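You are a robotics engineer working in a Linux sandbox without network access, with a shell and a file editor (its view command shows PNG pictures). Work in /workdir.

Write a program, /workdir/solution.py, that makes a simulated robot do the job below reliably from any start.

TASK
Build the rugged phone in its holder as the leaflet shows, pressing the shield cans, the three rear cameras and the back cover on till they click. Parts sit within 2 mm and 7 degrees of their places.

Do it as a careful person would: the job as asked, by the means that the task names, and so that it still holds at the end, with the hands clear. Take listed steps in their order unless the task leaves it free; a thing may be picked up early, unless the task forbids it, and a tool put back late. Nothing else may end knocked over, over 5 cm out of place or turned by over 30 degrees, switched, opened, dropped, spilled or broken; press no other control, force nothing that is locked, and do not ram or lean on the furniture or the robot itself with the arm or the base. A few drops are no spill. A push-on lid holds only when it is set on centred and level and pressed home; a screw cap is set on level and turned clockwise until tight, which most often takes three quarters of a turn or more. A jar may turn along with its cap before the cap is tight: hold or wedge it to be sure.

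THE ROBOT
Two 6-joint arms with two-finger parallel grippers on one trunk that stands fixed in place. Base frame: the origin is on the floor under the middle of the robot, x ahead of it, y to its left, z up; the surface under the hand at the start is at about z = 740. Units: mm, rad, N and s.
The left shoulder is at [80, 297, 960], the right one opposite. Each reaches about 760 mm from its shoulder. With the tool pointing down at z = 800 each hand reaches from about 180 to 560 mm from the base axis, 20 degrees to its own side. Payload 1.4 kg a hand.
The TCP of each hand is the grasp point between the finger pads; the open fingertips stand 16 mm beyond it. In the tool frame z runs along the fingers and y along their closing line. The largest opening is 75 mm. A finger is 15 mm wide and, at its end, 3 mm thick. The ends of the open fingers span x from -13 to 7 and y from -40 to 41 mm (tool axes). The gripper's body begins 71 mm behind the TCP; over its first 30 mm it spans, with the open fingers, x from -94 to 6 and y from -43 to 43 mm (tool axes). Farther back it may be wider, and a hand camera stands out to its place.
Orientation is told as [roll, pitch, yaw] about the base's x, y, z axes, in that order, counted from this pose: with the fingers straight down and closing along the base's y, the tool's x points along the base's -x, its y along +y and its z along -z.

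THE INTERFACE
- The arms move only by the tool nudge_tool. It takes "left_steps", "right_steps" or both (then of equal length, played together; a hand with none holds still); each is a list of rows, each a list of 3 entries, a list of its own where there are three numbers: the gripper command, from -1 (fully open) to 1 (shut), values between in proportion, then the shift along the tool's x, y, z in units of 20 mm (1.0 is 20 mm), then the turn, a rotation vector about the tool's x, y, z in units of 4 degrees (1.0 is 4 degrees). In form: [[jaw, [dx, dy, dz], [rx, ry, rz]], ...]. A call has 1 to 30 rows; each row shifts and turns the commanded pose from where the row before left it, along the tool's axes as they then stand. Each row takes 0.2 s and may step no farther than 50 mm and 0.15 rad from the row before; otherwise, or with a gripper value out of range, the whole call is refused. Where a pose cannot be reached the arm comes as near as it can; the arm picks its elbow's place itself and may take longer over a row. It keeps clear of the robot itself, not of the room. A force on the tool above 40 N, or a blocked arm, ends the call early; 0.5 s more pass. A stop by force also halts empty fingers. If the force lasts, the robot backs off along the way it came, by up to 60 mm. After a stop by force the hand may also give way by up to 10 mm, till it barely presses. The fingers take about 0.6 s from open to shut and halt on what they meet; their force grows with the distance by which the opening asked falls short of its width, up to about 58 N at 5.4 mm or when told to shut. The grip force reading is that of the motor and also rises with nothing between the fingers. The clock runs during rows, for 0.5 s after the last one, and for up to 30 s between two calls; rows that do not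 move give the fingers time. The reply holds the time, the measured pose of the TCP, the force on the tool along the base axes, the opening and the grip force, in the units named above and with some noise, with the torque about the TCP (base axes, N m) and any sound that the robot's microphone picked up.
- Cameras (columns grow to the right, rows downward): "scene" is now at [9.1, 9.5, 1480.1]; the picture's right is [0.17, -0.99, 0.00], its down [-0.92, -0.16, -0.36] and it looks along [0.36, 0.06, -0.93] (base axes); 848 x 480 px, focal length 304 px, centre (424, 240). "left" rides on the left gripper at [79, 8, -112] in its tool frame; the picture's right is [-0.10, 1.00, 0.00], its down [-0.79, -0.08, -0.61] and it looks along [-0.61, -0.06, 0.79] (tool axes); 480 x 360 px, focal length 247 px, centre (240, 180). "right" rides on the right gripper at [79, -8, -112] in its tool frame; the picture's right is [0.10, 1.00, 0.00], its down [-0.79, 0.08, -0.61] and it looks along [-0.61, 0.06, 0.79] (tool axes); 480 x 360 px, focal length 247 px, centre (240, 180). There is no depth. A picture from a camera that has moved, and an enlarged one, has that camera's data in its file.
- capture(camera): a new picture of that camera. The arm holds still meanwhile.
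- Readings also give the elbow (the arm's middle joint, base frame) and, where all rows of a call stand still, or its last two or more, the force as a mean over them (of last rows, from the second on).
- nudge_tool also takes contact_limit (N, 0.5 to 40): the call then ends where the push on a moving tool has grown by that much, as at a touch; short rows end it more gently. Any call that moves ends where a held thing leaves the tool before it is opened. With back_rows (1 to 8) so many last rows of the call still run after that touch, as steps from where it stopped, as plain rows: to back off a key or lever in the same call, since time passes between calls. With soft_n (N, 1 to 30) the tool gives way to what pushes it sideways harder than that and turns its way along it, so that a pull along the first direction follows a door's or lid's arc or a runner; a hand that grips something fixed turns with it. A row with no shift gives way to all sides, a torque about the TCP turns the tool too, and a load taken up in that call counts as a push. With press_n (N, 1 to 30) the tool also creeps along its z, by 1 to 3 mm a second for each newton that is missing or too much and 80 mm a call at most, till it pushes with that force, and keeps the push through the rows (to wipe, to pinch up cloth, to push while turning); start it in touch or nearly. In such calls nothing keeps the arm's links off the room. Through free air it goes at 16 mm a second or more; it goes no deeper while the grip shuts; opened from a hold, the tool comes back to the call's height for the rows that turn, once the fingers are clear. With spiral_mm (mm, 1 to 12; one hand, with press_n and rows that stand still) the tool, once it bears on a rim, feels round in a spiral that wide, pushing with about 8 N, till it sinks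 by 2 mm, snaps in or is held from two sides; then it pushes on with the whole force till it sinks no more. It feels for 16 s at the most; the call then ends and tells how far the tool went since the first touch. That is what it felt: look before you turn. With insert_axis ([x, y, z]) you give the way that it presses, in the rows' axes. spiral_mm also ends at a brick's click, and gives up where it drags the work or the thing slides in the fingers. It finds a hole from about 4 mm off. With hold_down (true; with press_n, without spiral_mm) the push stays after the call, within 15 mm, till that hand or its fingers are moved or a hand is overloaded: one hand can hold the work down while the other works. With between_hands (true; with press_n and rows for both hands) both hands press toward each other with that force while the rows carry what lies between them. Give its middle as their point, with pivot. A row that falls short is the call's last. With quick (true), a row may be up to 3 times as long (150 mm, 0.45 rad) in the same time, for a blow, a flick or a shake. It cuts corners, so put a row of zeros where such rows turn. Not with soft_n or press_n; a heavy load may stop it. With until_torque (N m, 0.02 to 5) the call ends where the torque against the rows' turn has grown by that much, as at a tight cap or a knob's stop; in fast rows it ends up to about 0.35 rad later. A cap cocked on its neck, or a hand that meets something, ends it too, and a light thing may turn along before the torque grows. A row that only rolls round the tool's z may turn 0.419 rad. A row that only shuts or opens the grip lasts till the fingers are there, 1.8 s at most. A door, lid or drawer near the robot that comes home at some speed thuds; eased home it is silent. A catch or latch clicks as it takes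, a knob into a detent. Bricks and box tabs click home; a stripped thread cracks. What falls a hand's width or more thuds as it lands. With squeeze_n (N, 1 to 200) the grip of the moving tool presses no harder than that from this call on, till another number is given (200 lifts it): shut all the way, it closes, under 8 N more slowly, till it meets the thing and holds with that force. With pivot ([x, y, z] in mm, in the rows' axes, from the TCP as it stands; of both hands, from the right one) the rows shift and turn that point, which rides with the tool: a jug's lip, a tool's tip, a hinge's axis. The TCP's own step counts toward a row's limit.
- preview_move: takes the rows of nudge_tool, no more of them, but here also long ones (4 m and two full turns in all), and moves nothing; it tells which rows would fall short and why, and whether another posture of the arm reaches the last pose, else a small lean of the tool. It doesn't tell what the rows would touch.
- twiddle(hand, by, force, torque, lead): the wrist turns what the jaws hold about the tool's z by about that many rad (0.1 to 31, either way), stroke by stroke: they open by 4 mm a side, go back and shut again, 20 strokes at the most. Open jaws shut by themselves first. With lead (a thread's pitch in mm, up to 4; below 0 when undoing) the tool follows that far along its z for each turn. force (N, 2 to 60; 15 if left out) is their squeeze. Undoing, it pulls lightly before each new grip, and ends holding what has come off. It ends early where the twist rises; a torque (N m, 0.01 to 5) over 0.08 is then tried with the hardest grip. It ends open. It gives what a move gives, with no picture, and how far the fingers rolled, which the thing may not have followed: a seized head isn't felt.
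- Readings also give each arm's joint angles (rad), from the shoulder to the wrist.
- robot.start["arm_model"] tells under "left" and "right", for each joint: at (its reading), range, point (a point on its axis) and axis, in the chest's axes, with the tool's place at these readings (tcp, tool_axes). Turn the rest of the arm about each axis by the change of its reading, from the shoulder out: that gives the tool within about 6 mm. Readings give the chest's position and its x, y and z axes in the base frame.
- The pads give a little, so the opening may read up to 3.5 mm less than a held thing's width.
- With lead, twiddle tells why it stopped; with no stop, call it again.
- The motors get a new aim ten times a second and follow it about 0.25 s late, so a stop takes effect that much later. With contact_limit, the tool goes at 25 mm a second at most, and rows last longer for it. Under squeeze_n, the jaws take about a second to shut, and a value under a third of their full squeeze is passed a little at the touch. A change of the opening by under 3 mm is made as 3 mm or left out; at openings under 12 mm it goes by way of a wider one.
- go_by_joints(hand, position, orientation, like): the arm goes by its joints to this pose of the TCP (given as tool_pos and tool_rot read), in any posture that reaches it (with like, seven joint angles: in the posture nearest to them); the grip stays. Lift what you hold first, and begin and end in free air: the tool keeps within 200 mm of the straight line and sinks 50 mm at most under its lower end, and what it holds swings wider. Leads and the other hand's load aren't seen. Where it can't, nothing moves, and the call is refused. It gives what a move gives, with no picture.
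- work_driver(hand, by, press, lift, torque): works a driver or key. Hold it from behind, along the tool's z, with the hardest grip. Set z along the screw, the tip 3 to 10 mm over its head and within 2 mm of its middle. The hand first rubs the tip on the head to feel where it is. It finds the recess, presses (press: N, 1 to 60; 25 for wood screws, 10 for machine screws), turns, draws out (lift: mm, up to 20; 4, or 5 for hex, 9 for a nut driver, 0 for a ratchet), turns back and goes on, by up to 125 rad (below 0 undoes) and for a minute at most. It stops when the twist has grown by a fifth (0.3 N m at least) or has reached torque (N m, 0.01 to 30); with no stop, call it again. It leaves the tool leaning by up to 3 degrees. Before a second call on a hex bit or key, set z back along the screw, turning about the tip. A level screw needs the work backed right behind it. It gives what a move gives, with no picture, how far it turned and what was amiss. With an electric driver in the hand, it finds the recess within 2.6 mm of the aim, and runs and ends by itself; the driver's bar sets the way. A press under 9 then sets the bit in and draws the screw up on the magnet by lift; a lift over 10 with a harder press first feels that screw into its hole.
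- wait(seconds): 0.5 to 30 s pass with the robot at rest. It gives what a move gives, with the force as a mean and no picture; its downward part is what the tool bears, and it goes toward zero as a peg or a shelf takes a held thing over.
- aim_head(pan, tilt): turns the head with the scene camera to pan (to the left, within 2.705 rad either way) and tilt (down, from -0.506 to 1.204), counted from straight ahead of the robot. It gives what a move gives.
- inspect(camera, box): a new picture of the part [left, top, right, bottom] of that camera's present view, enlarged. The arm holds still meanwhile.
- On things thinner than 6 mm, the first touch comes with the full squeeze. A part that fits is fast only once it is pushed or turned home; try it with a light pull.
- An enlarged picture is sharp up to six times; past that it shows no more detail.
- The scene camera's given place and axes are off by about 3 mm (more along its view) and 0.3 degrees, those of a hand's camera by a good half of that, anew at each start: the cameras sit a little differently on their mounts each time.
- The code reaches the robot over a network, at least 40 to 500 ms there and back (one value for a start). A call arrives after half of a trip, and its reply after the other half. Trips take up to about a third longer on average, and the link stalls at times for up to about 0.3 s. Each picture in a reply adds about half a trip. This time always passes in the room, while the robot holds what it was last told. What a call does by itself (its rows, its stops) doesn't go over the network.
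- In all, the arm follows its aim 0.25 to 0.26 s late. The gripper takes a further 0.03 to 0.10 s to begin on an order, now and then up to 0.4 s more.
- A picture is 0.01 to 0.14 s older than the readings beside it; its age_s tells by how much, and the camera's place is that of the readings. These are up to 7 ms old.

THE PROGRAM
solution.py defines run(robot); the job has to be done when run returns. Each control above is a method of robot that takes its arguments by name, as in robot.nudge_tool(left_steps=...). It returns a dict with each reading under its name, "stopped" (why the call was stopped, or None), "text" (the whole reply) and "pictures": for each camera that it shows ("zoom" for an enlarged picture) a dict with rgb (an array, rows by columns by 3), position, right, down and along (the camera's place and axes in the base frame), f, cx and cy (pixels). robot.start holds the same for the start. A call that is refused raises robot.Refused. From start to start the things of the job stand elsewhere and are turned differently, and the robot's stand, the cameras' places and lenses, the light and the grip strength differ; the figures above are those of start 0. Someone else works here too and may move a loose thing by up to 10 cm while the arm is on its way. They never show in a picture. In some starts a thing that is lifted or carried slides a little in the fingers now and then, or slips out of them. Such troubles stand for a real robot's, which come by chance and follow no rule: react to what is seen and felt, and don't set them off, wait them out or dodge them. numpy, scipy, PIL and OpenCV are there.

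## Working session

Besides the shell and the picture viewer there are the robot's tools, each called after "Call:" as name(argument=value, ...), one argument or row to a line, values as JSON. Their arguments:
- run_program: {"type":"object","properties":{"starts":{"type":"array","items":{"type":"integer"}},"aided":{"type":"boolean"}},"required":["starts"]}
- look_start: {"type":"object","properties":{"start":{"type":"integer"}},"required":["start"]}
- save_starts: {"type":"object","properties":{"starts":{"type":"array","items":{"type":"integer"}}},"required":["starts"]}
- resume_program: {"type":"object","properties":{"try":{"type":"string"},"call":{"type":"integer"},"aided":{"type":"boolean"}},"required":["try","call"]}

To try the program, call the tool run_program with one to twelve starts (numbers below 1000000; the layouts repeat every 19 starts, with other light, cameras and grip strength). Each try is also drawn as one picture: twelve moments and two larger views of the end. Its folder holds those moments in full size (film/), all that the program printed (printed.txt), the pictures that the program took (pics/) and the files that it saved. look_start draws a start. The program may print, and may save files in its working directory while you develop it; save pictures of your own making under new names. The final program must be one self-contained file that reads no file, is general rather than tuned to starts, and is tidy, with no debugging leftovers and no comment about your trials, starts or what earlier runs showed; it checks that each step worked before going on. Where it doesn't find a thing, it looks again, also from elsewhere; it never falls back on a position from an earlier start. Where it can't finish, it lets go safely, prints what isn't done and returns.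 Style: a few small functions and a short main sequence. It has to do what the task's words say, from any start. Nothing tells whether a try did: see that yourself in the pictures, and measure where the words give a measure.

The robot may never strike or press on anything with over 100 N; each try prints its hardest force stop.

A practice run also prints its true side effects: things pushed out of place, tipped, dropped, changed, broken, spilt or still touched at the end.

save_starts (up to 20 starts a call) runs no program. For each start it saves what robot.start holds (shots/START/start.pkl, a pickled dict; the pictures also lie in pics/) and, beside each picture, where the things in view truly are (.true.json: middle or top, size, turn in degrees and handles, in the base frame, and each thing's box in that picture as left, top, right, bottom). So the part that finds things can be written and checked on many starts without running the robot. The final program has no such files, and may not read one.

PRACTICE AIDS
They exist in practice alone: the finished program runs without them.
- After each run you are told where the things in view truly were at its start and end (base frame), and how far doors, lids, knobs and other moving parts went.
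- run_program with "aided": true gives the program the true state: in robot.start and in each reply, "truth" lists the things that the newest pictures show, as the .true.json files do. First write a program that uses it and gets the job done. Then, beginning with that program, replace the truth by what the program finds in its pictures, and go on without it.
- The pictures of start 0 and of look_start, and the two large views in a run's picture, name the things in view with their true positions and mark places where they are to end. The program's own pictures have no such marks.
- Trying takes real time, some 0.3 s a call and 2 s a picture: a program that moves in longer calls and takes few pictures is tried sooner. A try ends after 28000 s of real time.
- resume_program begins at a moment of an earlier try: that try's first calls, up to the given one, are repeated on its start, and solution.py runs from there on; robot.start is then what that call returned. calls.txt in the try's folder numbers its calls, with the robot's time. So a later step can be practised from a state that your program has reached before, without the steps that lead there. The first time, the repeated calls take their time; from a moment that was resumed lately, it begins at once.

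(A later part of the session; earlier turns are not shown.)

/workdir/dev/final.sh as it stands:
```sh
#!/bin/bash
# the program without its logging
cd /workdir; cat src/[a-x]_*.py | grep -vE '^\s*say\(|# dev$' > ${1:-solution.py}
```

```bash
cd /workdir; cat src/e_arm.py
```

```text
# ---------------------------------------------------------------- arms
# A hand's pose has its origin between the ends of the fingers, y along the closing line, z up the fingers and
# x away from its camera.

UPRIGHT = np.diag([-1.0, 1.0, -1.0])
TIPS = pose((2, 0, 16), UPRIGHT)
JOINTS = [0, 1, 3, 4, 5, 6]
STIFFNESS = np.array([80, 80, 80, 10, 10, 10]) * 1000.0
FRICTION = np.array([0.0045, 0.013, 0.009, 0.007, 0.0085, 0.005])
SLACK, BENT, CARRY, NEAR = 0.0025, 0.42, 48, 340
# A finger's sections: height, the far edge's x and the thickness.
FINGER = np.array([[0, 8, 3.2], [20, 26, 7.5], [60, 67, 24], [75, 80, 27]])
# The front edge of the plate that the arms stand on, in the base frame.
PLATE = np.array([163, 0, 856])
# Balls round the hand's bulk, the camera first: their middles in the hand's frame, and their radii.
BULK, RADII = np.array([(-77, 0, 128, 1), *((x, 50 * s, 71, 1) for x in (1, 92) for s in SIDES)]), np.array([24, 10, 10, 10, 10])
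FINGERTIPS = np.array([[-4, -39.35, 0.85], [-4, 39.35, 0.85]])


class Failed(Exception):
    """A step didn't work."""


class Stopped(Failed):
    """The robot ended a move early."""


class Lost(Failed):
    """A part isn't where it was."""


def hand_pose(p, yaw, tilt):
    return pose(p, turn('yz', -tilt, yaw))


class Chain:
    """The joints and links of one arm, in the base frame."""

    def __init__(self, start, side):
        model, chest = start['arm_model'][side], np.array(start['chest position'])
        self.at, self.range = np.array(model['at'])[JOINTS], np.array(model['range'])[JOINTS].T + [[0.02], [-0.02]]
        self.range[0, 2] = BENT
        self.points, self.axes = np.array(model['point'])[JOINTS] + chest, unit(np.array(model['axis'])[JOINTS])
        self.home = pose(model['tcp'] + chest, Rotation.from_matrix(np.transpose(model['tool_axes'])).as_matrix()) @ TIPS

    def forward(self, q):
        """The hand's poses and Jacobians for rows of joint angles."""
        q = np.atleast_2d(q)
        spins = Rotation.from_rotvec(((q - self.at)[..., None] * self.axes).reshape(-1, 3)).as_matrix().reshape(-1, 6, 3, 3)
        T, axes, points = np.tile(np.eye(4), (len(q), 1, 1)), np.zeros((len(q), 6, 3)), np.zeros((len(q), 6, 3))
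        for j in range(6):
            axes[:, j], points[:, j] = T[:, :3, :3] @ self.axes[j], T[:, :3, :3] @ self.points[j] + T[:, :3, 3]
            T[:, :3, :3] = T[:, :3, :3] @ spins[:, j]
            T[:, :3, 3] = points[:, j] - T[:, :3, :3] @ self.points[j]
        T = T @ self.home
        return T, np.concatenate([np.cross(axes, T[:, None, :3, 3] - points), axes], 2).mT

    def inverse(self, T, q=None, rounds=20, offsets=0):
        """Joint angles for the hand's poses, and by how many mm each falls short."""
        T, scale = np.reshape(T, (-1, 4, 4)), np.array([1, 1, 1, 200, 200, 200])
        if q is None:
            bearing = np.arctan2(*(T[:, :2, 3] - self.points[0, :2]).T[::-1])
            roll = (np.arctan2(-T[:, 0, 1], T[:, 1, 1]) - bearing + np.pi) % (2 * np.pi) - np.pi
            mirror = np.sign(self.axes[0, 2])
            q = np.c_[mirror * bearing, np.tile([0.8, 1.3, 1.0, 1.57], (len(T), 1)), -mirror * roll]
        q = np.atleast_2d(q)
        for _ in range(rounds):
            now, J = self.forward(q + offsets)
            gap = scale * np.c_[T[:, :3, 3] - now[:, :3, 3], Rotation.from_matrix(T[:, :3, :3] @ now[:, :3, :3].mT).as_rotvec()]
            J, step = J * scale[:, None], 0 * q
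            for _ in range(2):
                J = J * ~((q <= self.range[0]) & (step < 0) | (q >= self.range[1]) & (step > 0))[:, None]
                step = np.linalg.solve(J.mT @ J + 4 * np.eye(6), J.mT @ gap[..., None])[..., 0]
            q = np.clip(q + step / np.maximum(1, np.abs(step).max(1, keepdims=True) / 0.3), *self.range)
        return q, np.linalg.norm(gap, axis=1)


class Arm(Chain):
    """One arm: its readings, what has been learnt about their errors, and moves that allow for its friction."""

    def __init__(self, robot, side):
        super().__init__(robot.start, side)
        self.robot, self.side, self.jaw = robot, side, 75.0
        self.parked, self.snapped, self.setbacks = False, False, Counter()
        # The readings' errors: six joint offsets, the sag of three joints under load, and the mat's place and turn.
        self.errors, self.cov = np.zeros(13), np.diag(np.r_[[0.04] * 6, [0.015] * 3, 8, 8, 6, 0.6] ** 2)
        # How far each joint trails its command: whichever way it moves, and on top of that against its motion.
        self.drag, self.drag_cov = np.c_[np.zeros(6), FRICTION], np.tile(np.diag([0.005, 0.002]) ** 2, (6, 1, 1))
        self.q = np.array(robot.start[side + '_joint angles'])[JOINTS]
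        self.turret = self.q[0]
        self.note(robot.start)
        self.aim, self.command = self.reading, self.q
        self.shot = camera_pose(robot.start['pictures'][side])
        self.mount = inv(self.reading) @ self.shot
        self.reset()

    def note(self, reply):
        """Takes in the readings of a reply."""
        self.reply, self.width, self.force = reply, reply[self.side + '_width'], np.array(reply[self.side + '_force'])
        axes = Rotation.from_euler('xyz', reply[self.side + '_tool_rot']).as_matrix() @ UPRIGHT
        self.snapped |= 'snap' in reply['text'] or 'click' in reply['text']
        self.follow(pose(reply[self.side + '_tool_pos'], axes) @ TIPS, np.array(reply[self.side + '_joint angles'])[JOINTS])

    def follow(self, reading, q):
        """Takes in a reading of the hand's pose, with rough joint angles."""
        q = self.inverse(reading, q, 2)[0][0]
        moved, self.q, self.reading = np.abs(q - self.q).sum(), q, reading
        self.turret = np.clip(self.turret, q[0] - SLACK, q[0] + SLACK)
        self.cov[:6, :6] += np.eye(6) * 0.002 ** 2 * min(moved, 1)
        self.drag_cov[:, 0, 0] += np.array([0.001, 0.003, 0.003, 0.003, 0.002, 0.001]) ** 2 * moved ** 2 + 0.0003 ** 2

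    def offsets(self, q, errors):
        return errors[:6] + np.r_[0, errors[6:9], 0, 0] * self.forward(q)[1][:, 2] / 300

    def pose(self, change=0):
        """Where the hand truly is, in the mat frame."""
        errors = self.errors + change
        return inv(flat(*errors[9:])) @ self.forward(np.r_[self.turret, self.q[1:]] + self.offsets(self.q, errors))[0][0]

    def angles(self, targets):
        """What the joints read with the hand at poses in the mat frame, and by how many mm each falls short."""
        targets = flat(*self.errors[9:]) @ targets
        q = self.inverse(targets, rounds=12)[0]
        offsets = self.offsets(q - self.errors[:6], self.errors)
        return self.inverse(targets, q - offsets, 6, offsets)

    def reach(self, target):
        q, short = self.angles(target)
        if short[0] > 1:
            raise Failed('a pose is out of reach')
        return q[0]

    def learn(self, seen, cov):
        """Corrects the errors by the camera's pose as a picture shows it."""
        ahead = self.mount @ pose((0, 0, FOCUS))
        back = inv(self.pose() @ ahead)
        H = np.transpose([step_of(back @ self.pose(d * 1e-5) @ ahead) / 1e-5 for d in np.eye(13)])
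        gain = self.cov @ H.T @ np.linalg.inv(H @ self.cov @ H.T + cov)
        self.errors = self.errors + gain @ step_of(back @ seen @ pose((0, 0, FOCUS)))
        self.cov = self.cov - gain @ H @ self.cov
        self.cov = (self.cov + self.cov.T) / 2

    def row(self, start, end, share=1.0):
        """The robot's row for a share of the way from one aim to another."""
        step = share * step_of(TIPS @ inv(start) @ end @ inv(TIPS))
        return [float(np.clip(1 - self.jaw / 37.5, -1, 1)), list(step[:3] / 20), list(np.degrees(step[3:]) / 4)]

    def send(self, commands, **options):
        """Moves through the commanded joint angles, one row each, or more where the steps are long."""
        rows = []
        for aim in self.forward(np.clip(commands, *self.range))[0]:
            step = step_of(TIPS @ inv(self.aim) @ aim @ inv(TIPS))
            for k in range(int(max(np.linalg.norm(step[:3]) / 45, np.linalg.norm(step[3:]) / 0.14)) + 1, 0, -1):
                rows.append(self.row(self.aim, aim, 1 / k))
                self.aim = self.aim @ inv(TIPS) @ step_pose(np.r_[np.multiply(rows[-1][1], 20), np.radians(rows[-1][2]) * 4]) @ TIPS
        self.command = commands[-1]
        for first in range(0, len(rows), 30):
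            self.note(self.robot.nudge_tool(**{self.side + '_steps': rows[first:first + 30]}, **options))
            why = self.reply['stopped'] or ('out of reach' in self.reply['text'] and 'the arm fell short')
            if why:
                say('STOP', why, self.force, self.width, self.reply['text'].splitlines()[-1][:200])
                self.aim, self.command = self.reading, self.q + self.drag[:, 0]
                self.reset()
                raise Stopped(why)

    def reset(self):
        """Sets the robot's own aim to the command anew: the two drift apart over many moves."""
        command = np.clip(self.command, *self.range)
        aim = self.forward(command)[0][0]
        tool = aim @ inv(TIPS)
        with suppress(self.robot.Refused):
            self.note(self.robot.go_by_joints(hand=self.side, position=list(tool[:3, 3]), like=list(np.insert(command, 2, 0)),
                                              orientation=list(Rotation.from_matrix(tool[:3, :3] @ UPRIGHT).as_euler('xyz'))))
            self.aim = aim

    def trailed(self, command, way):
        """Learns from how far the joints have stayed behind a command after a free move the given ways."""
        H = np.c_[np.ones(6), way]
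        PH = np.einsum('jab,jb->ja', self.drag_cov, H)
        gain = PH / ((PH * H).sum(1) + 0.003 ** 2)[:, None]
        self.drag += gain * np.clip(command - self.q - (self.drag * H).sum(1), -0.012, 0.012)[:, None]
        self.drag_cov -= gain[:, :, None] * PH[:, None]

    def rise(self, q, slant=0):
        """Joint steps that raise the fingertips by 1 mm, at a slant toward y, with every joint in motion so that none sticks."""
        J = self.forward(q)[1][0]
        return np.linalg.solve(np.vstack([J[:3], np.eye(6)[[0, 2, 5]]]), [0, slant, 1, 0.0008, -0.0016, 0.0006])

    def column(self, q, heights, way=-1, slant=0):
        """Commands that go down (-1) or up (1) through the given heights above the joint angles."""
        up = self.rise(q, slant)
        return q + self.drag[:, 0] + way * self.drag[:, 1] * np.sign(up) + np.outer(heights, up)

    def leaning(self, q, ways):
        """Commands that stay at the joint angles, and take up so much of the friction against going down (-1) or up (1)."""
        return self.column(q, np.zeros(len(ways)), np.c_[ways])

    def over(self, target, height, slant=0):
        """The pose that the hand passes at a height on its way down to a target."""
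        q = self.reach(target)
        low, high = self.forward([q, q + height * self.rise(q, slant)])[0]
        return pose(target[:3, 3] + (0, slant * height, height), (target @ inv(low) @ high)[:3, :3])

    def bearing(self, q, forces):
        """Commands that press straight down from the joint angles with the given forces."""
        return self.column(q, [0]) - np.outer(forces, self.forward(q)[1][0, 2] / STIFFNESS)

    def miss(self, target):
        """How far the fingertips are from a pose: ahead, along the closing line and above it."""
        return (self.pose() - target)[:3, 3] @ turn('z', np.degrees(np.arctan2(-target[0, 1], target[1, 1])))

    def come_down(self, target, height=20, before=None):
        """Comes straight down to a pose in free air from above it."""
        q, near = self.reach(target) - np.r_[SLACK, np.zeros(5)], before is None
        if near:
            before = self.column(self.q, np.array([0.15, 0.4, 0.8]) * max(target[2, 3] + height - self.pose()[2, 3], 0), 1)
        commands = [*before, *self.column(q, height * np.array([1, 1, 0.6, 0.3, 0.12, 0.04, 0]))]
        self.send([*commands, commands[-1], q + self.drag[:, 0]])
        self.turret = self.q[0] + SLACK
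        # Fingers that have come to rest on something tell nothing of the friction.
        if not near or self.miss(target)[2] < 5:
            self.trailed(commands[-1], -np.sign(self.rise(q)))

    def settle(self, target, tolerance, tries=4):
        """Comes down to a pose anew, so many times at most, till it is met. Tells whether no move was needed."""
        for count in range(tries):
            say('    settle', count, self.miss(target))
            if (np.abs(self.miss(target)) < tolerance).all():
                return not count
            self.come_down(target)
        return False

    def bear(self, target, force, slant=0):
        """Sinks onto a pose from a little above it, bears on it with a force and eases off, as no click is heard between calls."""
        q = self.reach(target) - np.r_[SLACK, np.zeros(5)]
        self.send([*self.column(q, self.miss(target)[2] * np.array([0.85, 0.6, 0.35, 0.15, 0.05, 0]), slant=slant),
                   *self.bearing(q, force * np.array([0.1, 0.25, 0.5, 0.75, 1, 1, 1, 1, 0.6, 0.2])), *self.leaning(q, [-0.8, -0.45])])
        self.turret = self.q[0] + SLACK

    def push(self, force):
        """Presses straight down from where the fingers bear, up to a force, and eases off again."""
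        with suppress(Stopped):
            self.send([*self.bearing(self.q, force * np.r_[0:9, 8, 8, 6, 4, 2, 1, 0] / 8), *self.leaning(self.q, [-0.5, 0])])
        say('  press', self.side, force, self.snapped, self.force)

    def lift(self, height):
        """Goes straight up."""
        self.send([*self.leaning(self.q, [0.5]), *self.column(self.q, [0, 2, 5, min(9, height), height, height], 1)])

    def meets_body(self, commands):
        """Asks the robot whether its own body is in the way of the commands."""
        aims = [self.aim, *self.forward(np.clip(commands, *self.range))[0]]
        return min(aim[0, 3] for aim in aims) < NEAR and 'body' in self.robot.preview_move(
            **{self.side + '_steps': [self.row(start, end) for start, end in zip(aims, aims[1:])]})['text']

    def route(self, target, level=CARRY):
        """Commands that lead round the robot's body to a level above a pose, and that level's height. None if there is no such way."""
        q, height = self.reach(target), max(20, level - target[2, 3])
        ends = np.array([self.command, self.column(q, [height])[0]])
        places = self.forward(ends)[0][:, :3, 3]
        count = int(max(np.linalg.norm(places[1] - places[0]) / 22, np.abs(ends[1] - ends[0]).max() / 0.09)) + 2
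        share = (1 - np.cos(np.pi * np.arange(1, count) / count))[:, None] / 2
        path = ends[0] + share * (ends[1] - ends[0])
        poses = self.forward(path)[0]
        for bulge in (0, 40, 90):
            poses[:, :3, 3] = places[0] + share * (places[1] - places[0]) + np.sqrt(np.sin(np.pi * share)) * (bulge, 0, 0)
            path = self.inverse(poses, path, 6)[0]
            if not self.meets_body([*path[::count // 24 + 1], *self.column(q, [height, 0])]):
                return path, height
        return None

    def can_go(self, target):
        """Whether there is a way to a pose, with some room to spare toward the robot."""
        with suppress(Failed):
            return (flat(*self.errors[9:]) @ target)[0, 3] > NEAR or self.route(pose((-4, 0, -4)) @ target) is not None
        return False

    def go(self, target, jaw, level=CARRY):
        """Goes up to a level, and only there takes on an opening of the fingers, over to a pose and down to it."""
        self.parked = False
        if self.pose()[2, 3] < level - 3:
            self.lift(level - self.pose()[2, 3])
        self.jaw = jaw
        self.reset()
        route = self.route(target, level)
        if route is None:
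            raise Failed("the robot's body is in the way")
        self.come_down(target, route[1], route[0])

    def park(self):
        if not self.parked:
            self.go(inv(flat(*self.errors[9:])) @ hand_pose((250, 400 if self.side == 'left' else -400, 950), 0, 0), self.jaw)
        self.parked = True

    def grip(self, jaw, **options):
        self.jaw = jaw
        self.send([self.command] * 2, **options)

    def view(self, box=None):
        """A new picture of the hand's camera, or of a part of its view, with the fingers and the robot's plate masked."""
        if box is None:
            picture = self.robot.capture(camera=self.side)['pictures'][self.side]
        else:
            picture = self.robot.inspect(camera=self.side, box=[float(b) for b in box])['pictures']['zoom']
            # The joints may have crept since the picture before.
            crept = inv(self.shot) @ camera_pose(picture)
            if np.linalg.norm(crept[:3, 3]) > 0.3:
                say('      creep', step_of(crept) * (1, 1, 1, 1000, 1000, 1000))
                self.follow(self.reading @ self.mount @ crept @ inv(self.mount), self.q)
        self.shot = camera_pose(picture)
        view = View(picture, self.mount, box is not None)
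        for s in SIDES:
            corners = np.array([[(x, s * (self.width / 2 + y), z) for x in (-5.3, far) for y in (-0.2, thick + 1)] for z, far, thick in FINGER])
            for k in range(len(FINGER) - 1):
                outline = cv2.convexHull(np.rint(view.pixels(corners[k:k + 2].reshape(-1, 3))).astype(np.int32))
                cv2.fillConvexPoly(view.free, outline, 0)
        view.free[max(0, int(view.pixels(np.array([-5, 40, 74]))[1])):] = 0
        view.T = self.pose() @ self.mount
        eye = flat(*self.errors[9:]) @ view.T
        if eye[2, 3] > PLATE[2]:
            normal = np.cross(PLATE + (8, 0, 0) - eye[:3, 3], (0, 1, 0)) @ eye[:3, :3]
            v, u = np.indices(view.free.shape)
            view.free[normal[0] * (u - view.centre[0]) + normal[1] * (v - view.centre[1]) + normal[2] * view.f < 0] = 0
        view.free = cv2.erode(view.free, np.ones((7, 7), np.uint8))
        return view

    def find_eye(self):
        """The camera's place on the hand, by where it shows the open fingertips against the mat. None if they aren't clear."""
        rays = []
        for point in FINGERTIPS:
            middle = View(self.robot.start['pictures'][self.side], self.mount).pixels(point)
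            view = self.view(np.r_[middle - (40, 30), middle + (40, 30)])
            view.T, tip = self.mount, fingertip(view)
            if tip is None:
                return None
            rays.append(view.rays(tip[None])[0])
        across = np.eye(3) - np.einsum('ka,kb->kab', rays, rays)
        eye = np.linalg.lstsq(np.vstack(across), np.einsum('kab,kb->ka', across, FINGERTIPS).ravel())[0]
        miss = np.abs(np.einsum('kab,kb->ka', across, FINGERTIPS - eye)).max()
        say('tips', self.side, round(miss, 3), eye - self.mount[:3, 3])
        return eye if miss < 0.4 and np.linalg.norm(eye - self.mount[:3, 3]) < 9 else None

    def look(self, things, others=(), close=None):
        """Looks, finds the hand's true pose by the things of known place, and gives the views.

        close: a point in the mat frame and the size in mm of what is to be seen enlarged round it.
        """
        views = [self.view()]
        guess, best = views[0].T, (0, None, None)
        for reach, roll in ((0, 0), (40, 0), (60, 4), (60, -4), (60, 8), (60, -8)):
            views[0].T = guess @ inv(self.mount) @ flat(0, 0, 0, roll) @ self.mount
            best = max(best, (*place_camera(views, things, others, reach), views[0].T), key=lambda b: b[0])
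            if best[0] > 0.6:
                break
        share, cov, views[0].T = best
        self.share = [share]  # dev
        if share < 0.4:
            say('NO BEARINGS', share)
            raise Failed('the hand camera finds no bearings')
        if close is not None:
            point, size = close
            half = np.clip(size / 2 * views[0].f / np.linalg.norm(point - guess[:3, 3]), 40, 200) * np.array([1, 0.75])
            middle = np.clip(views[0].pixels(point), half, (480, 360) - half)
            views.append(self.view(np.r_[middle - half, middle + half]))
            views[1].T = views[0].T @ inv(guess) @ views[1].T
            # The phone has some play in its holder, so the holder doesn't count for a close look at something small.
            things, holder = ([thing for thing in things if (thing[0] is HOLDER and size < 200) == wanted] for wanted in (False, True))
            cov = place_camera(views, things, [*others, *holder], 0, rounds=(8, 5, 3))[1]
        self.learn(views[-1].T, 4 * cov + np.diag([0.03] * 3 + [0.0008] * 3) ** 2)
        shift_views(views, self.pose() @ self.mount @ inv(views[-1].T))
        return views
```

```bash
cd /workdir; cat src/d_vision.py
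```

```text
# ---------------------------------------------------------------- seeing

FOCUS, FAR = 150, 3000


class View:
    """A picture with its camera's pose in the mat frame, and a mask of what the hand doesn't hide."""

    def __init__(self, picture, T, enlarged=False):
        self.rgb, self.f, self.T, self.enlarged = picture['rgb'].astype(np.float32), picture['f'], T, enlarged
        self.centre = np.array([picture['cx'], picture['cy']]) - 0.5
        self.free = np.ones(self.rgb.shape[:2], np.uint8)

    def pixels(self, points):
        p = carry(inv(self.T), points)
        return self.centre + self.f * p[..., :2] / np.maximum(p[..., 2:], 1)

    def rays(self, uv):
        return unit(np.c_[(uv - self.centre) / self.f, np.ones(len(uv))]) @ self.T[:3, :3].T

    def shows(self, uv):
        size = np.array(self.free.shape[::-1])
        at = np.clip(uv, 0, size - 1).astype(int)
        return ((uv > 3) & (uv < size - 4)).all(1) & (self.free[at[:, 1], at[:, 0]] > 0)

    def sample(self, uv):
        return cv2.remap(self.rgb, uv.astype(np.float32), None, cv2.INTER_LINEAR, borderMode=cv2.BORDER_REPLICATE)


def camera_pose(picture):
    axes = np.column_stack([picture['right'], picture['down'], picture['along']])
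    return pose(picture['position'], Rotation.from_matrix(axes).as_matrix())


def cast(things, eye, rays):
    """How far each ray goes among the things, given as (solids, pose), and the colour that it meets."""
    depth, colour = np.full(len(rays), 1e4), np.tile(np.array(TABLE, float), (len(rays), 1))
    for solids, T in things:
        solids, o, d = np.asarray(solids), carry(inv(T), eye), rays @ T[:3, :3] + 1e-9
        low = np.c_[solids[:, :2] - solids[:, 2:4], solids[:, 4]] - o
        high = np.c_[solids[:, :2] + solids[:, 2:4], solids[:, 5]] - o
        middle, reach = (low + high) / 2, np.linalg.norm(high - low, axis=1) / 2
        r, s = np.nonzero((d @ middle.T) ** 2 > (middle ** 2).sum(1) - reach ** 2)
        a, b = low[s] / d[r], high[s] / d[r]
        enter, leave = np.minimum(a, b), np.maximum(a, b)
        k = solids[s, 6] >= solids[s, 2:4].max(1)
        dk, mk = d[r[k], :2], middle[s[k], :2]
        dd = (dk ** 2).sum(1)
        along = (dk * mk).sum(1) / dd
        half = along ** 2 - ((mk ** 2).sum(1) - solids[s[k], 2] ** 2) / dd
        half = np.sign(half) * np.sqrt(np.abs(half))
        enter[k, :2], leave[k, :2] = (along - half)[:, None], (along + half)[:, None]
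        t = enter.max(1)
        hits = np.flatnonzero((t < leave.min(1)) & (t > 0) & (t < depth[r]))
        hits = hits[np.argsort(-t[hits])]
        depth[r[hits]] = t[hits]
        colour[r[hits]] = np.where((enter[hits, 2] >= t[hits])[:, None], solids[s[hits], 7:10], solids[s[hits], 10:13])
    return depth, colour


def rims(solids, eye, spacing):
    """Points and directions along the rims of the solids, and up the flanks of tall round ones."""
    out = []
    for x, y, hx, hy, z0, z1, corner in np.asarray(solids)[:, :7]:
        if corner >= max(hx, hy):
            a = np.linspace(0, 2 * np.pi, max(10, int(2 * np.pi * hx / spacing)), endpoint=False)
            n = np.c_[np.cos(a), np.sin(a)]
            xy = n * hx + (x, y)
            across = unit(np.array([y - eye[1], eye[0] - x]))
            out += [[[*((x, y) + s * hx * across), z, 0, 0, 1]] for s in SIDES for z in np.arange(z0 + 2.5, z1 - 1, spacing)]
        else:
            xs, ys = ((np.arange(k) + 0.5) / k * 2 * h - h for h in (hx - corner, hy - corner)
                      for k in [int(2 * h / spacing + 0.5) or 1])
            xy = np.vstack([np.c_[0 * ys + s * hx, ys] for s in (-1, 1)] + [np.c_[xs, 0 * xs + s * hy] for s in (-1, 1)]) + (x, y)
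            n = np.repeat([[-1, 0], [1, 0], [0, -1], [0, 1]], [len(ys)] * 2 + [len(xs)] * 2, 0)
        rows = np.c_[xy, np.full(len(xy), z1), -n[:, 1], n[:, 0], np.zeros(len(xy))]
        out.append(rows)
        if z1 - z0 > 0.5:
            out.append(rows[((eye[:2] - xy) * n).sum(1) > 0] - (0, 0, z1 - z0, 0, 0, 0))
    return np.vstack(out)


def tones(rgb, shade=0.3):
    """Colours as numbers whose distance counts hue in full, and shade only by a share."""
    logs = np.log(rgb + 15)
    return logs - (1 - shade) * logs.mean(-1, keepdims=True)


class Edges:
    """The edge points of some things that a view should show, with the change of colour and of hue across each."""

    def __init__(self, view, things, others=()):
        eye, rows = view.T[:3, 3], []
        for solids, T in things:
            solids = np.asarray(solids)
            distance = max(np.linalg.norm(T[:3, 3] - eye) if solids[:, 2].max() < 100 else eye[2], 120)
            r = rims(solids, carry(inv(T), eye), 5 * distance / view.f)
            rows.append(np.c_[carry(T, r[:, :3]), r[:, 3:] @ T[:3, :3].T])
        rows = np.vstack(rows)
        rows = rows[view.shows(view.pixels(rows[:, :3]))]
        uv = view.pixels(rows[:, :3])
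        normal = unit(view.pixels(rows[:, :3] + rows[:, 3:]) - uv)[:, ::-1] * (1, -1)
        depth, colour = cast([*things, *others], eye, view.rays(np.vstack([uv, uv + 1.5 * normal, uv - 1.5 * normal])))
        n = len(rows)
        change, hue = (c[n:2 * n] - c[2 * n:] for c in (colour, tones(colour, 0)))
        keep = (depth[:n] > np.linalg.norm(rows[:, :3] - eye, axis=1) - 0.3) & (np.linalg.norm(change, axis=1) > 30)
        self.view, self.points, self.normal, self.change, self.hue = view, rows[keep, :3], normal[keep], change[keep], hue[keep]

    def responses(self, reach):
        """How much the picture looks like each edge (0 to 1), at every half pixel across it."""
        uv, across = self.view.pixels(self.points), np.arange(-2 * reach - 2, 2 * reach + 3) / 2
        middle = uv[:, None] + self.normal[:, None] * across[:, None]
        along = self.normal[:, ::-1] * (1, -1)
        profile = np.mean([self.view.sample(middle + k * along[:, None]) for k in (-2, -1, 0, 1, 2)], 0)
        # The hue shows an edge also where a shadow lies along it.
        profiles = np.array([np.einsum('nkc,nc->nk', seen, due / (0.5 * (due ** 2).sum(1, keepdims=True) + 0.25))
                             for seen, due in ((profile, self.change), (tones(profile, 0), self.hue))])
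        slope = (profiles[..., 4:] - profiles[..., :-4]).max(0, initial=0)
        return slope / (slope + 0.5)


def peaks(response, expected, width):
    """The likeliest place of each edge near where it is expected, in pixels, and its strength."""
    reach = (response.shape[1] - 1) / 4
    across = np.arange(1, response.shape[1] - 1) / 2 - reach
    a, b, c = response[:, :-2], response[:, 1:-1], response[:, 2:]
    score = b * ((b >= a) & (b > c)) * np.exp(-0.5 * ((across - expected[:, None]) / width) ** 2)
    row, k = np.arange(len(b)), score.argmax(1)
    a, b, c = a[row, k], b[row, k], c[row, k]
    return across[k] + np.clip(0.25 * (c - a) / (2 * b - a - c + 1e-6), -0.3, 0.3), b * (score[row, k] > 0)


def slopes(edges, frame):
    """Pixels that each edge point moves across its edge for a small step, in the frame's axes, of what it is on."""
    view = edges.view
    p = carry(inv(view.T), edges.points)
    g = np.c_[edges.normal, -(edges.normal * p[:, :2]).sum(1) / p[:, 2]] * view.f / p[:, 2:]
    g = g @ view.T[:3, :3].T @ frame[:3, :3]
    return np.c_[g, np.cross(carry(inv(frame), edges.points), g)]


def fit(edge_sets, frame, spread, reach, centre=np.zeros(6)):
    """The small step that lays the edges on the pictures' own, given its expected size along and about the frame's axes.

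    Also gives the share of the edges that is then found, and the step's covariance.
    """
    J = np.vstack([slopes(e, frame) for e in edge_sets])
    prior = np.diag(1 / np.square(np.r_[spread[:3], np.radians(spread[3:])]))
    if len(J) < 8:
        return np.zeros(6), 0.0, np.linalg.inv(prior)
    response = np.vstack([e.responses(reach) for e in edge_sets if len(e.points)])
    step = np.zeros(6)
    for width in np.geomspace(reach / 1.5, 0.7, 9):
        found, strength = peaks(response, J @ step, 1.5 * width)
        weight = strength ** 2 / (1 + ((found - J @ step) / width) ** 2) ** 2 / (0.5 + width ** 2)
        H = J.T @ (J * weight[:, None]) + prior
        step = np.linalg.solve(H, J.T @ (weight * found) + prior @ centre)
    return step, np.mean((strength > 0.35) & (np.abs(found - J @ step) < 1.2)), np.linalg.inv(H)


def gradients(view, shrink):
    """The picture's colour slopes along columns and rows, smaller and with strong edges toned down."""
    small = cv2.GaussianBlur(cv2.resize(view.rgb, None, fx=1 / shrink, fy=1 / shrink, interpolation=cv2.INTER_AREA), (0, 0), 0.9)
    g = np.array([cv2.Sobel(small, -1, 1, 0), cv2.Sobel(small, -1, 0, 1)]) / 8
    free = cv2.resize(view.free, small.shape[1::-1], interpolation=cv2.INTER_NEAREST)
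    return g * (free / (np.sqrt((g ** 2).sum((0, 3))) + 12))[..., None].astype(np.float32)


def grid(*ranges):
    """All points whose coordinates go from -reach to reach, for each given (reach, step)."""
    return np.stack(np.meshgrid(*(step * np.arange(-int(reach / step), int(reach / step) + 1) for reach, step in ranges)), -1).reshape(-1, len(ranges))


def slide(edges, shifts):
    """How well the edges match the picture at each of the shifts in pixels, the smaller ones a little better."""
    score = -1e-4 * np.linalg.norm(shifts, axis=1)
    if len(edges.points) < 8:
        return score
    at, (u, v) = np.rint((edges.view.pixels(edges.points) + 0.5) / 2 - 0.5).astype(int), np.rint(shifts.T / 2).astype(int)
    low, size, pad = at.min(0), np.ptp(at, axis=0) + 1, np.abs([u, v]).max()
    for axis, layer in enumerate(gradients(edges.view, 2)):
        template = np.zeros((size[1], size[0], 3), np.float32)
        np.add.at(template, (at[:, 1] - low[1], at[:, 0] - low[0]), unit(edges.change) * edges.normal[:, axis, None])
        padded = cv2.copyMakeBorder(layer, pad, pad, pad, pad, cv2.BORDER_CONSTANT)
        window = padded[low[1]:low[1] + size[1] + 2 * pad, low[0]:low[0] + size[0] + 2 * pad]
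        score = score + cv2.matchTemplate(window, template, cv2.TM_CCORR)[v + pad, u + pad]
    return score


def shift_views(views, change):
    for view in views:
        view.T = change @ view.T


def place_camera(views, things, others, reach, spread=(20, 20, 20, 5, 5, 5), rounds=(8, 4, 3)):
    """Corrects the poses of the views, all alike, by the things of known place.

    Gives the share of their edges that is found, and the covariance of the point in focus.
    """
    first = views[0]
    if reach:
        shifts = grid((reach, 2), (reach, 2))
        u, v = shifts[slide(Edges(first, things, others), shifts).argmax()] / first.f
        shift_views(views, first.T @ step_pose(np.array([0, 0, 0, v, -u, 0])) @ inv(first.T))
    for width in rounds:
        frame = first.T @ pose((0, 0, FOCUS))
        step, share, cov = fit([Edges(view, things, others) for view in views], frame, spread, width)
        shift_views(views, frame @ inv(step_pose(step)) @ inv(frame))
    return share, cov


def locate(solids, guess, views, others, spread, reach=0, axes=np.eye(4)):
    """The pose of a thing near a guess, and the share of its edges that is found there.

    spread: the expected error along and about the axes, which are fixed to the thing.
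    reach: how many mm it may lie aside in the enlarged views.
    """
    frame = guess @ axes
    if reach:
        middle = carry(guess, (0, 0, np.asarray(solids)[:, 5].mean()))
        moves = grid(*((reach * size / max(spread[:3]), step) for size, step in zip(spread, (0.4, 0.4, 1)))) @ frame[:3, :3].T
        scores = [slide(Edges(view, [(solids, guess)], others), view.pixels(middle + moves) - view.pixels(middle)) for view in views if view.enlarged]
        frame = pose(moves[np.argmax(sum(scores) - 1e-4 * np.abs(moves).sum(1))]) @ frame
    start = frame
    for width in (14, 8, 4, 3)[reach < 7:]:
        edge_sets = [Edges(view, [(solids, frame @ inv(axes))], others) for view in views]
        step, share, _ = fit(edge_sets, frame, spread, width, step_of(inv(frame) @ start))
        frame = frame @ step_pose(step)
    return frame @ inv(axes), share


def shades(view, things, step):
    """At every so many pixels: the picture's tone with the light's tint taken out, and the tone that the things should show."""
    uv = np.moveaxis(np.indices(view.free.shape)[::-1, ::step, ::step], 0, 2)
    depth, colour = cast(things, view.T[:3, 3], view.rays(uv.reshape(-1, 2)))
    seen, due = tones(cv2.blur(view.rgb, (3, 3))[::step, ::step]), tones(colour.reshape(*uv.shape[:2], 3))
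    free = view.free[::step, ::step] > 0
    known = free & (depth.reshape(free.shape) < FAR)
    return seen - np.median((seen - due)[known if known.any() else free], 0), due


def evidence(solids, T, views, others):
    """Whether the colours of the views speak for a thing at a pose (up to 1) or against it (down to -1)."""
    sums = np.zeros(2)
    for view in views:
        seen, due = np.stack([shades(view, things, 5) for things in (others, [*others, (solids, T)])], 1)
        sums += np.linalg.norm(seen - due, axis=3)[:, (due[0] != due[1]).any(2) & (view.free[::5, ::5] > 0)].sum(1)
    return (sums[0] - sums[1]) / (sums.sum() + 1e-9)


def from_above(middle, radius, scale):
    """An empty view of a square round a point from far above, with so many pixels to a mm, and the points that it shows."""
    size = 2 * int(radius * scale) + 1
    view = View({'rgb': np.zeros((size, size, 3)), 'f': FAR * scale, 'cx': size / 2, 'cy': size / 2},
                pose(np.add(middle, (0, 0, FAR)), turn('x', 180)))
    down, right = (np.indices((size, size)) - size // 2) / scale
    return view, middle + np.dstack([right, -down, 0 * right])


def surprises(view, known, points):
    """At points near the mat: the picture's tone, how far it is from what the known things explain, and whether it counts."""
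    maps = view.pixels(points).astype(np.float32)
    tone, due = (cv2.remap(layer.astype(np.float32), maps / 2, None, cv2.INTER_LINEAR) for layer in shades(view, known, 2))
    odd = np.min([np.linalg.norm(tone - np.roll(due, (a, b), (0, 1)), axis=2) for a in (-2, 0, 2) for b in (-2, 0, 2)], 0)
    return tone, odd, (np.abs(points - MAT_MIDDLE)[..., :2] < np.add(MAT_SHAPE[0][2:4], (45, 80))).all(2)


def search(solids, view, known, middle, radius, scale, step):
    """The best match for a thing that lies level with a point and within a radius of it: its score and pose.

    Edges count, and where there are known things, also the colours that these don't explain. step: the degrees between the turns tried.
    """
    solids = np.asarray(solids)
    top = np.add(middle, (0, 0, solids[:, 4:6].mean()))
    seen, points = from_above(top, radius, scale)
    maps = view.pixels(points).astype(np.float32)
    seen.rgb, seen.free = view.sample(maps), cv2.remap(view.free, maps, None, cv2.INTER_NEAREST)
    model, spots = from_above(top, np.linalg.norm(np.abs(solids[:, :2]) + solids[:, 2:4], axis=1).max() + 8, scale)
    depth, colour = cast([(solids, pose(middle))], model.T[:3, 3], unit(spots - model.T[:3, 3]).reshape(-1, 3))
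    inside, colour, layers, found = depth.reshape(model.free.shape) < 2 * FAR, colour.reshape(model.rgb.shape), [], []
    if known:
        colour[~inside] = MAT
        tone, odd, near = surprises(view, known, points)
        for paint in np.unique(colour[inside], axis=0):
            off, mask = np.linalg.norm(tone - tones(paint), axis=2), np.float32((colour == paint).all(2) & inside)
            layers.append((np.float32((odd - off) / (odd + off + 0.1) * seen.free * near),
                           (mask - 0.6 * cv2.GaussianBlur(mask, (0, 0), 5) * ~inside) / inside.sum()))
        seen.free = seen.free * near * cv2.dilate(np.clip(odd / 0.12 - 0.9, 0, 1), np.ones((7, 7)))
    slopes_seen = cv2.split(np.dstack(gradients(seen, 1)))
    for yaw in range(-180, 180, step):
        warp = cv2.getRotationMatrix2D(model.centre, yaw, 1)
        model.rgb, *masks = (cv2.warpAffine(np.float32(picture), warp, inside.shape, borderMode=cv2.BORDER_REPLICATE)
                             for picture in (colour, *(mask for _, mask in layers)))
        slopes_due = np.dstack(gradients(model, 1))
        pairs = zip([*slopes_seen, *(layer for layer, _ in layers)], [*cv2.split(slopes_due / (slopes_due ** 2).sum()), *masks])
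        _, score, _, (u, v) = cv2.minMaxLoc(sum(cv2.filter2D(layer, -1, mask, borderType=cv2.BORDER_CONSTANT) for layer, mask in pairs))
        found.append((score, flat(*points[v, u, :2], middle[2], yaw)))
    return max(found, key=lambda match: match[0])


def fingertip(view):
    """The middle of the last 6 square mm of the finger that an enlarged view shows against the mat. None if it isn't clear."""
    crop = np.s_[95:265, 150:330]
    blue, free = cv2.GaussianBlur(view.rgb[..., 2] - view.rgb[..., 0], (0, 0), 1.5)[crop], view.free[crop] > 0
    dark = blue < 0.5 * np.median(blue[free])
    labels = cv2.connectedComponents(dark.astype(np.uint8))[1]
    finger = labels == np.bincount(labels[dark & ~free], minlength=2).argmax()
    top = finger.any(1).argmax()
    column = int(np.flatnonzero(finger[top]).mean())
    window = np.zeros_like(finger)
    window[max(top - 15, 0):top + 45, max(column - 45, 0):column + 45] = True
    near = cv2.dilate(finger.astype(np.uint8), np.ones((9, 9))) > 0
    if (window & ~near).sum() < 1500 or np.median(blue[free]) < 20:
        return None
    finger = window & near & (blue < (np.median(blue[window & ~near]) + np.median(blue[window & finger])) / 2)
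    counts = finger.sum(1)
    weight = finger * np.clip((6 * (view.f / FOCUS) ** 2 - np.cumsum(counts) + counts) / np.maximum(counts, 1), 0, 1)[:, None]
    return (np.indices(finger.shape)[::-1] * weight).sum((1, 2)) / (weight.sum() + 1e-9) + (crop[1].start, crop[0].start)
```

```bash
cd /workdir; dev/final.sh; python3 -c "
import ast;ast.parse(open('solution.py').read());import solution;print('ok')"; python3 -m pyflakes solution.py 2>&1 | head; grep -n "say\|time\.\|T0\|dev" solution.py; wc solution.py; rm -rf src_084; cp -r src src_084; cp solution.py dev/final_084.py
```

```text
ok
python3.13: No module named pyflakes
 1583 11943 84781 solution.py
```

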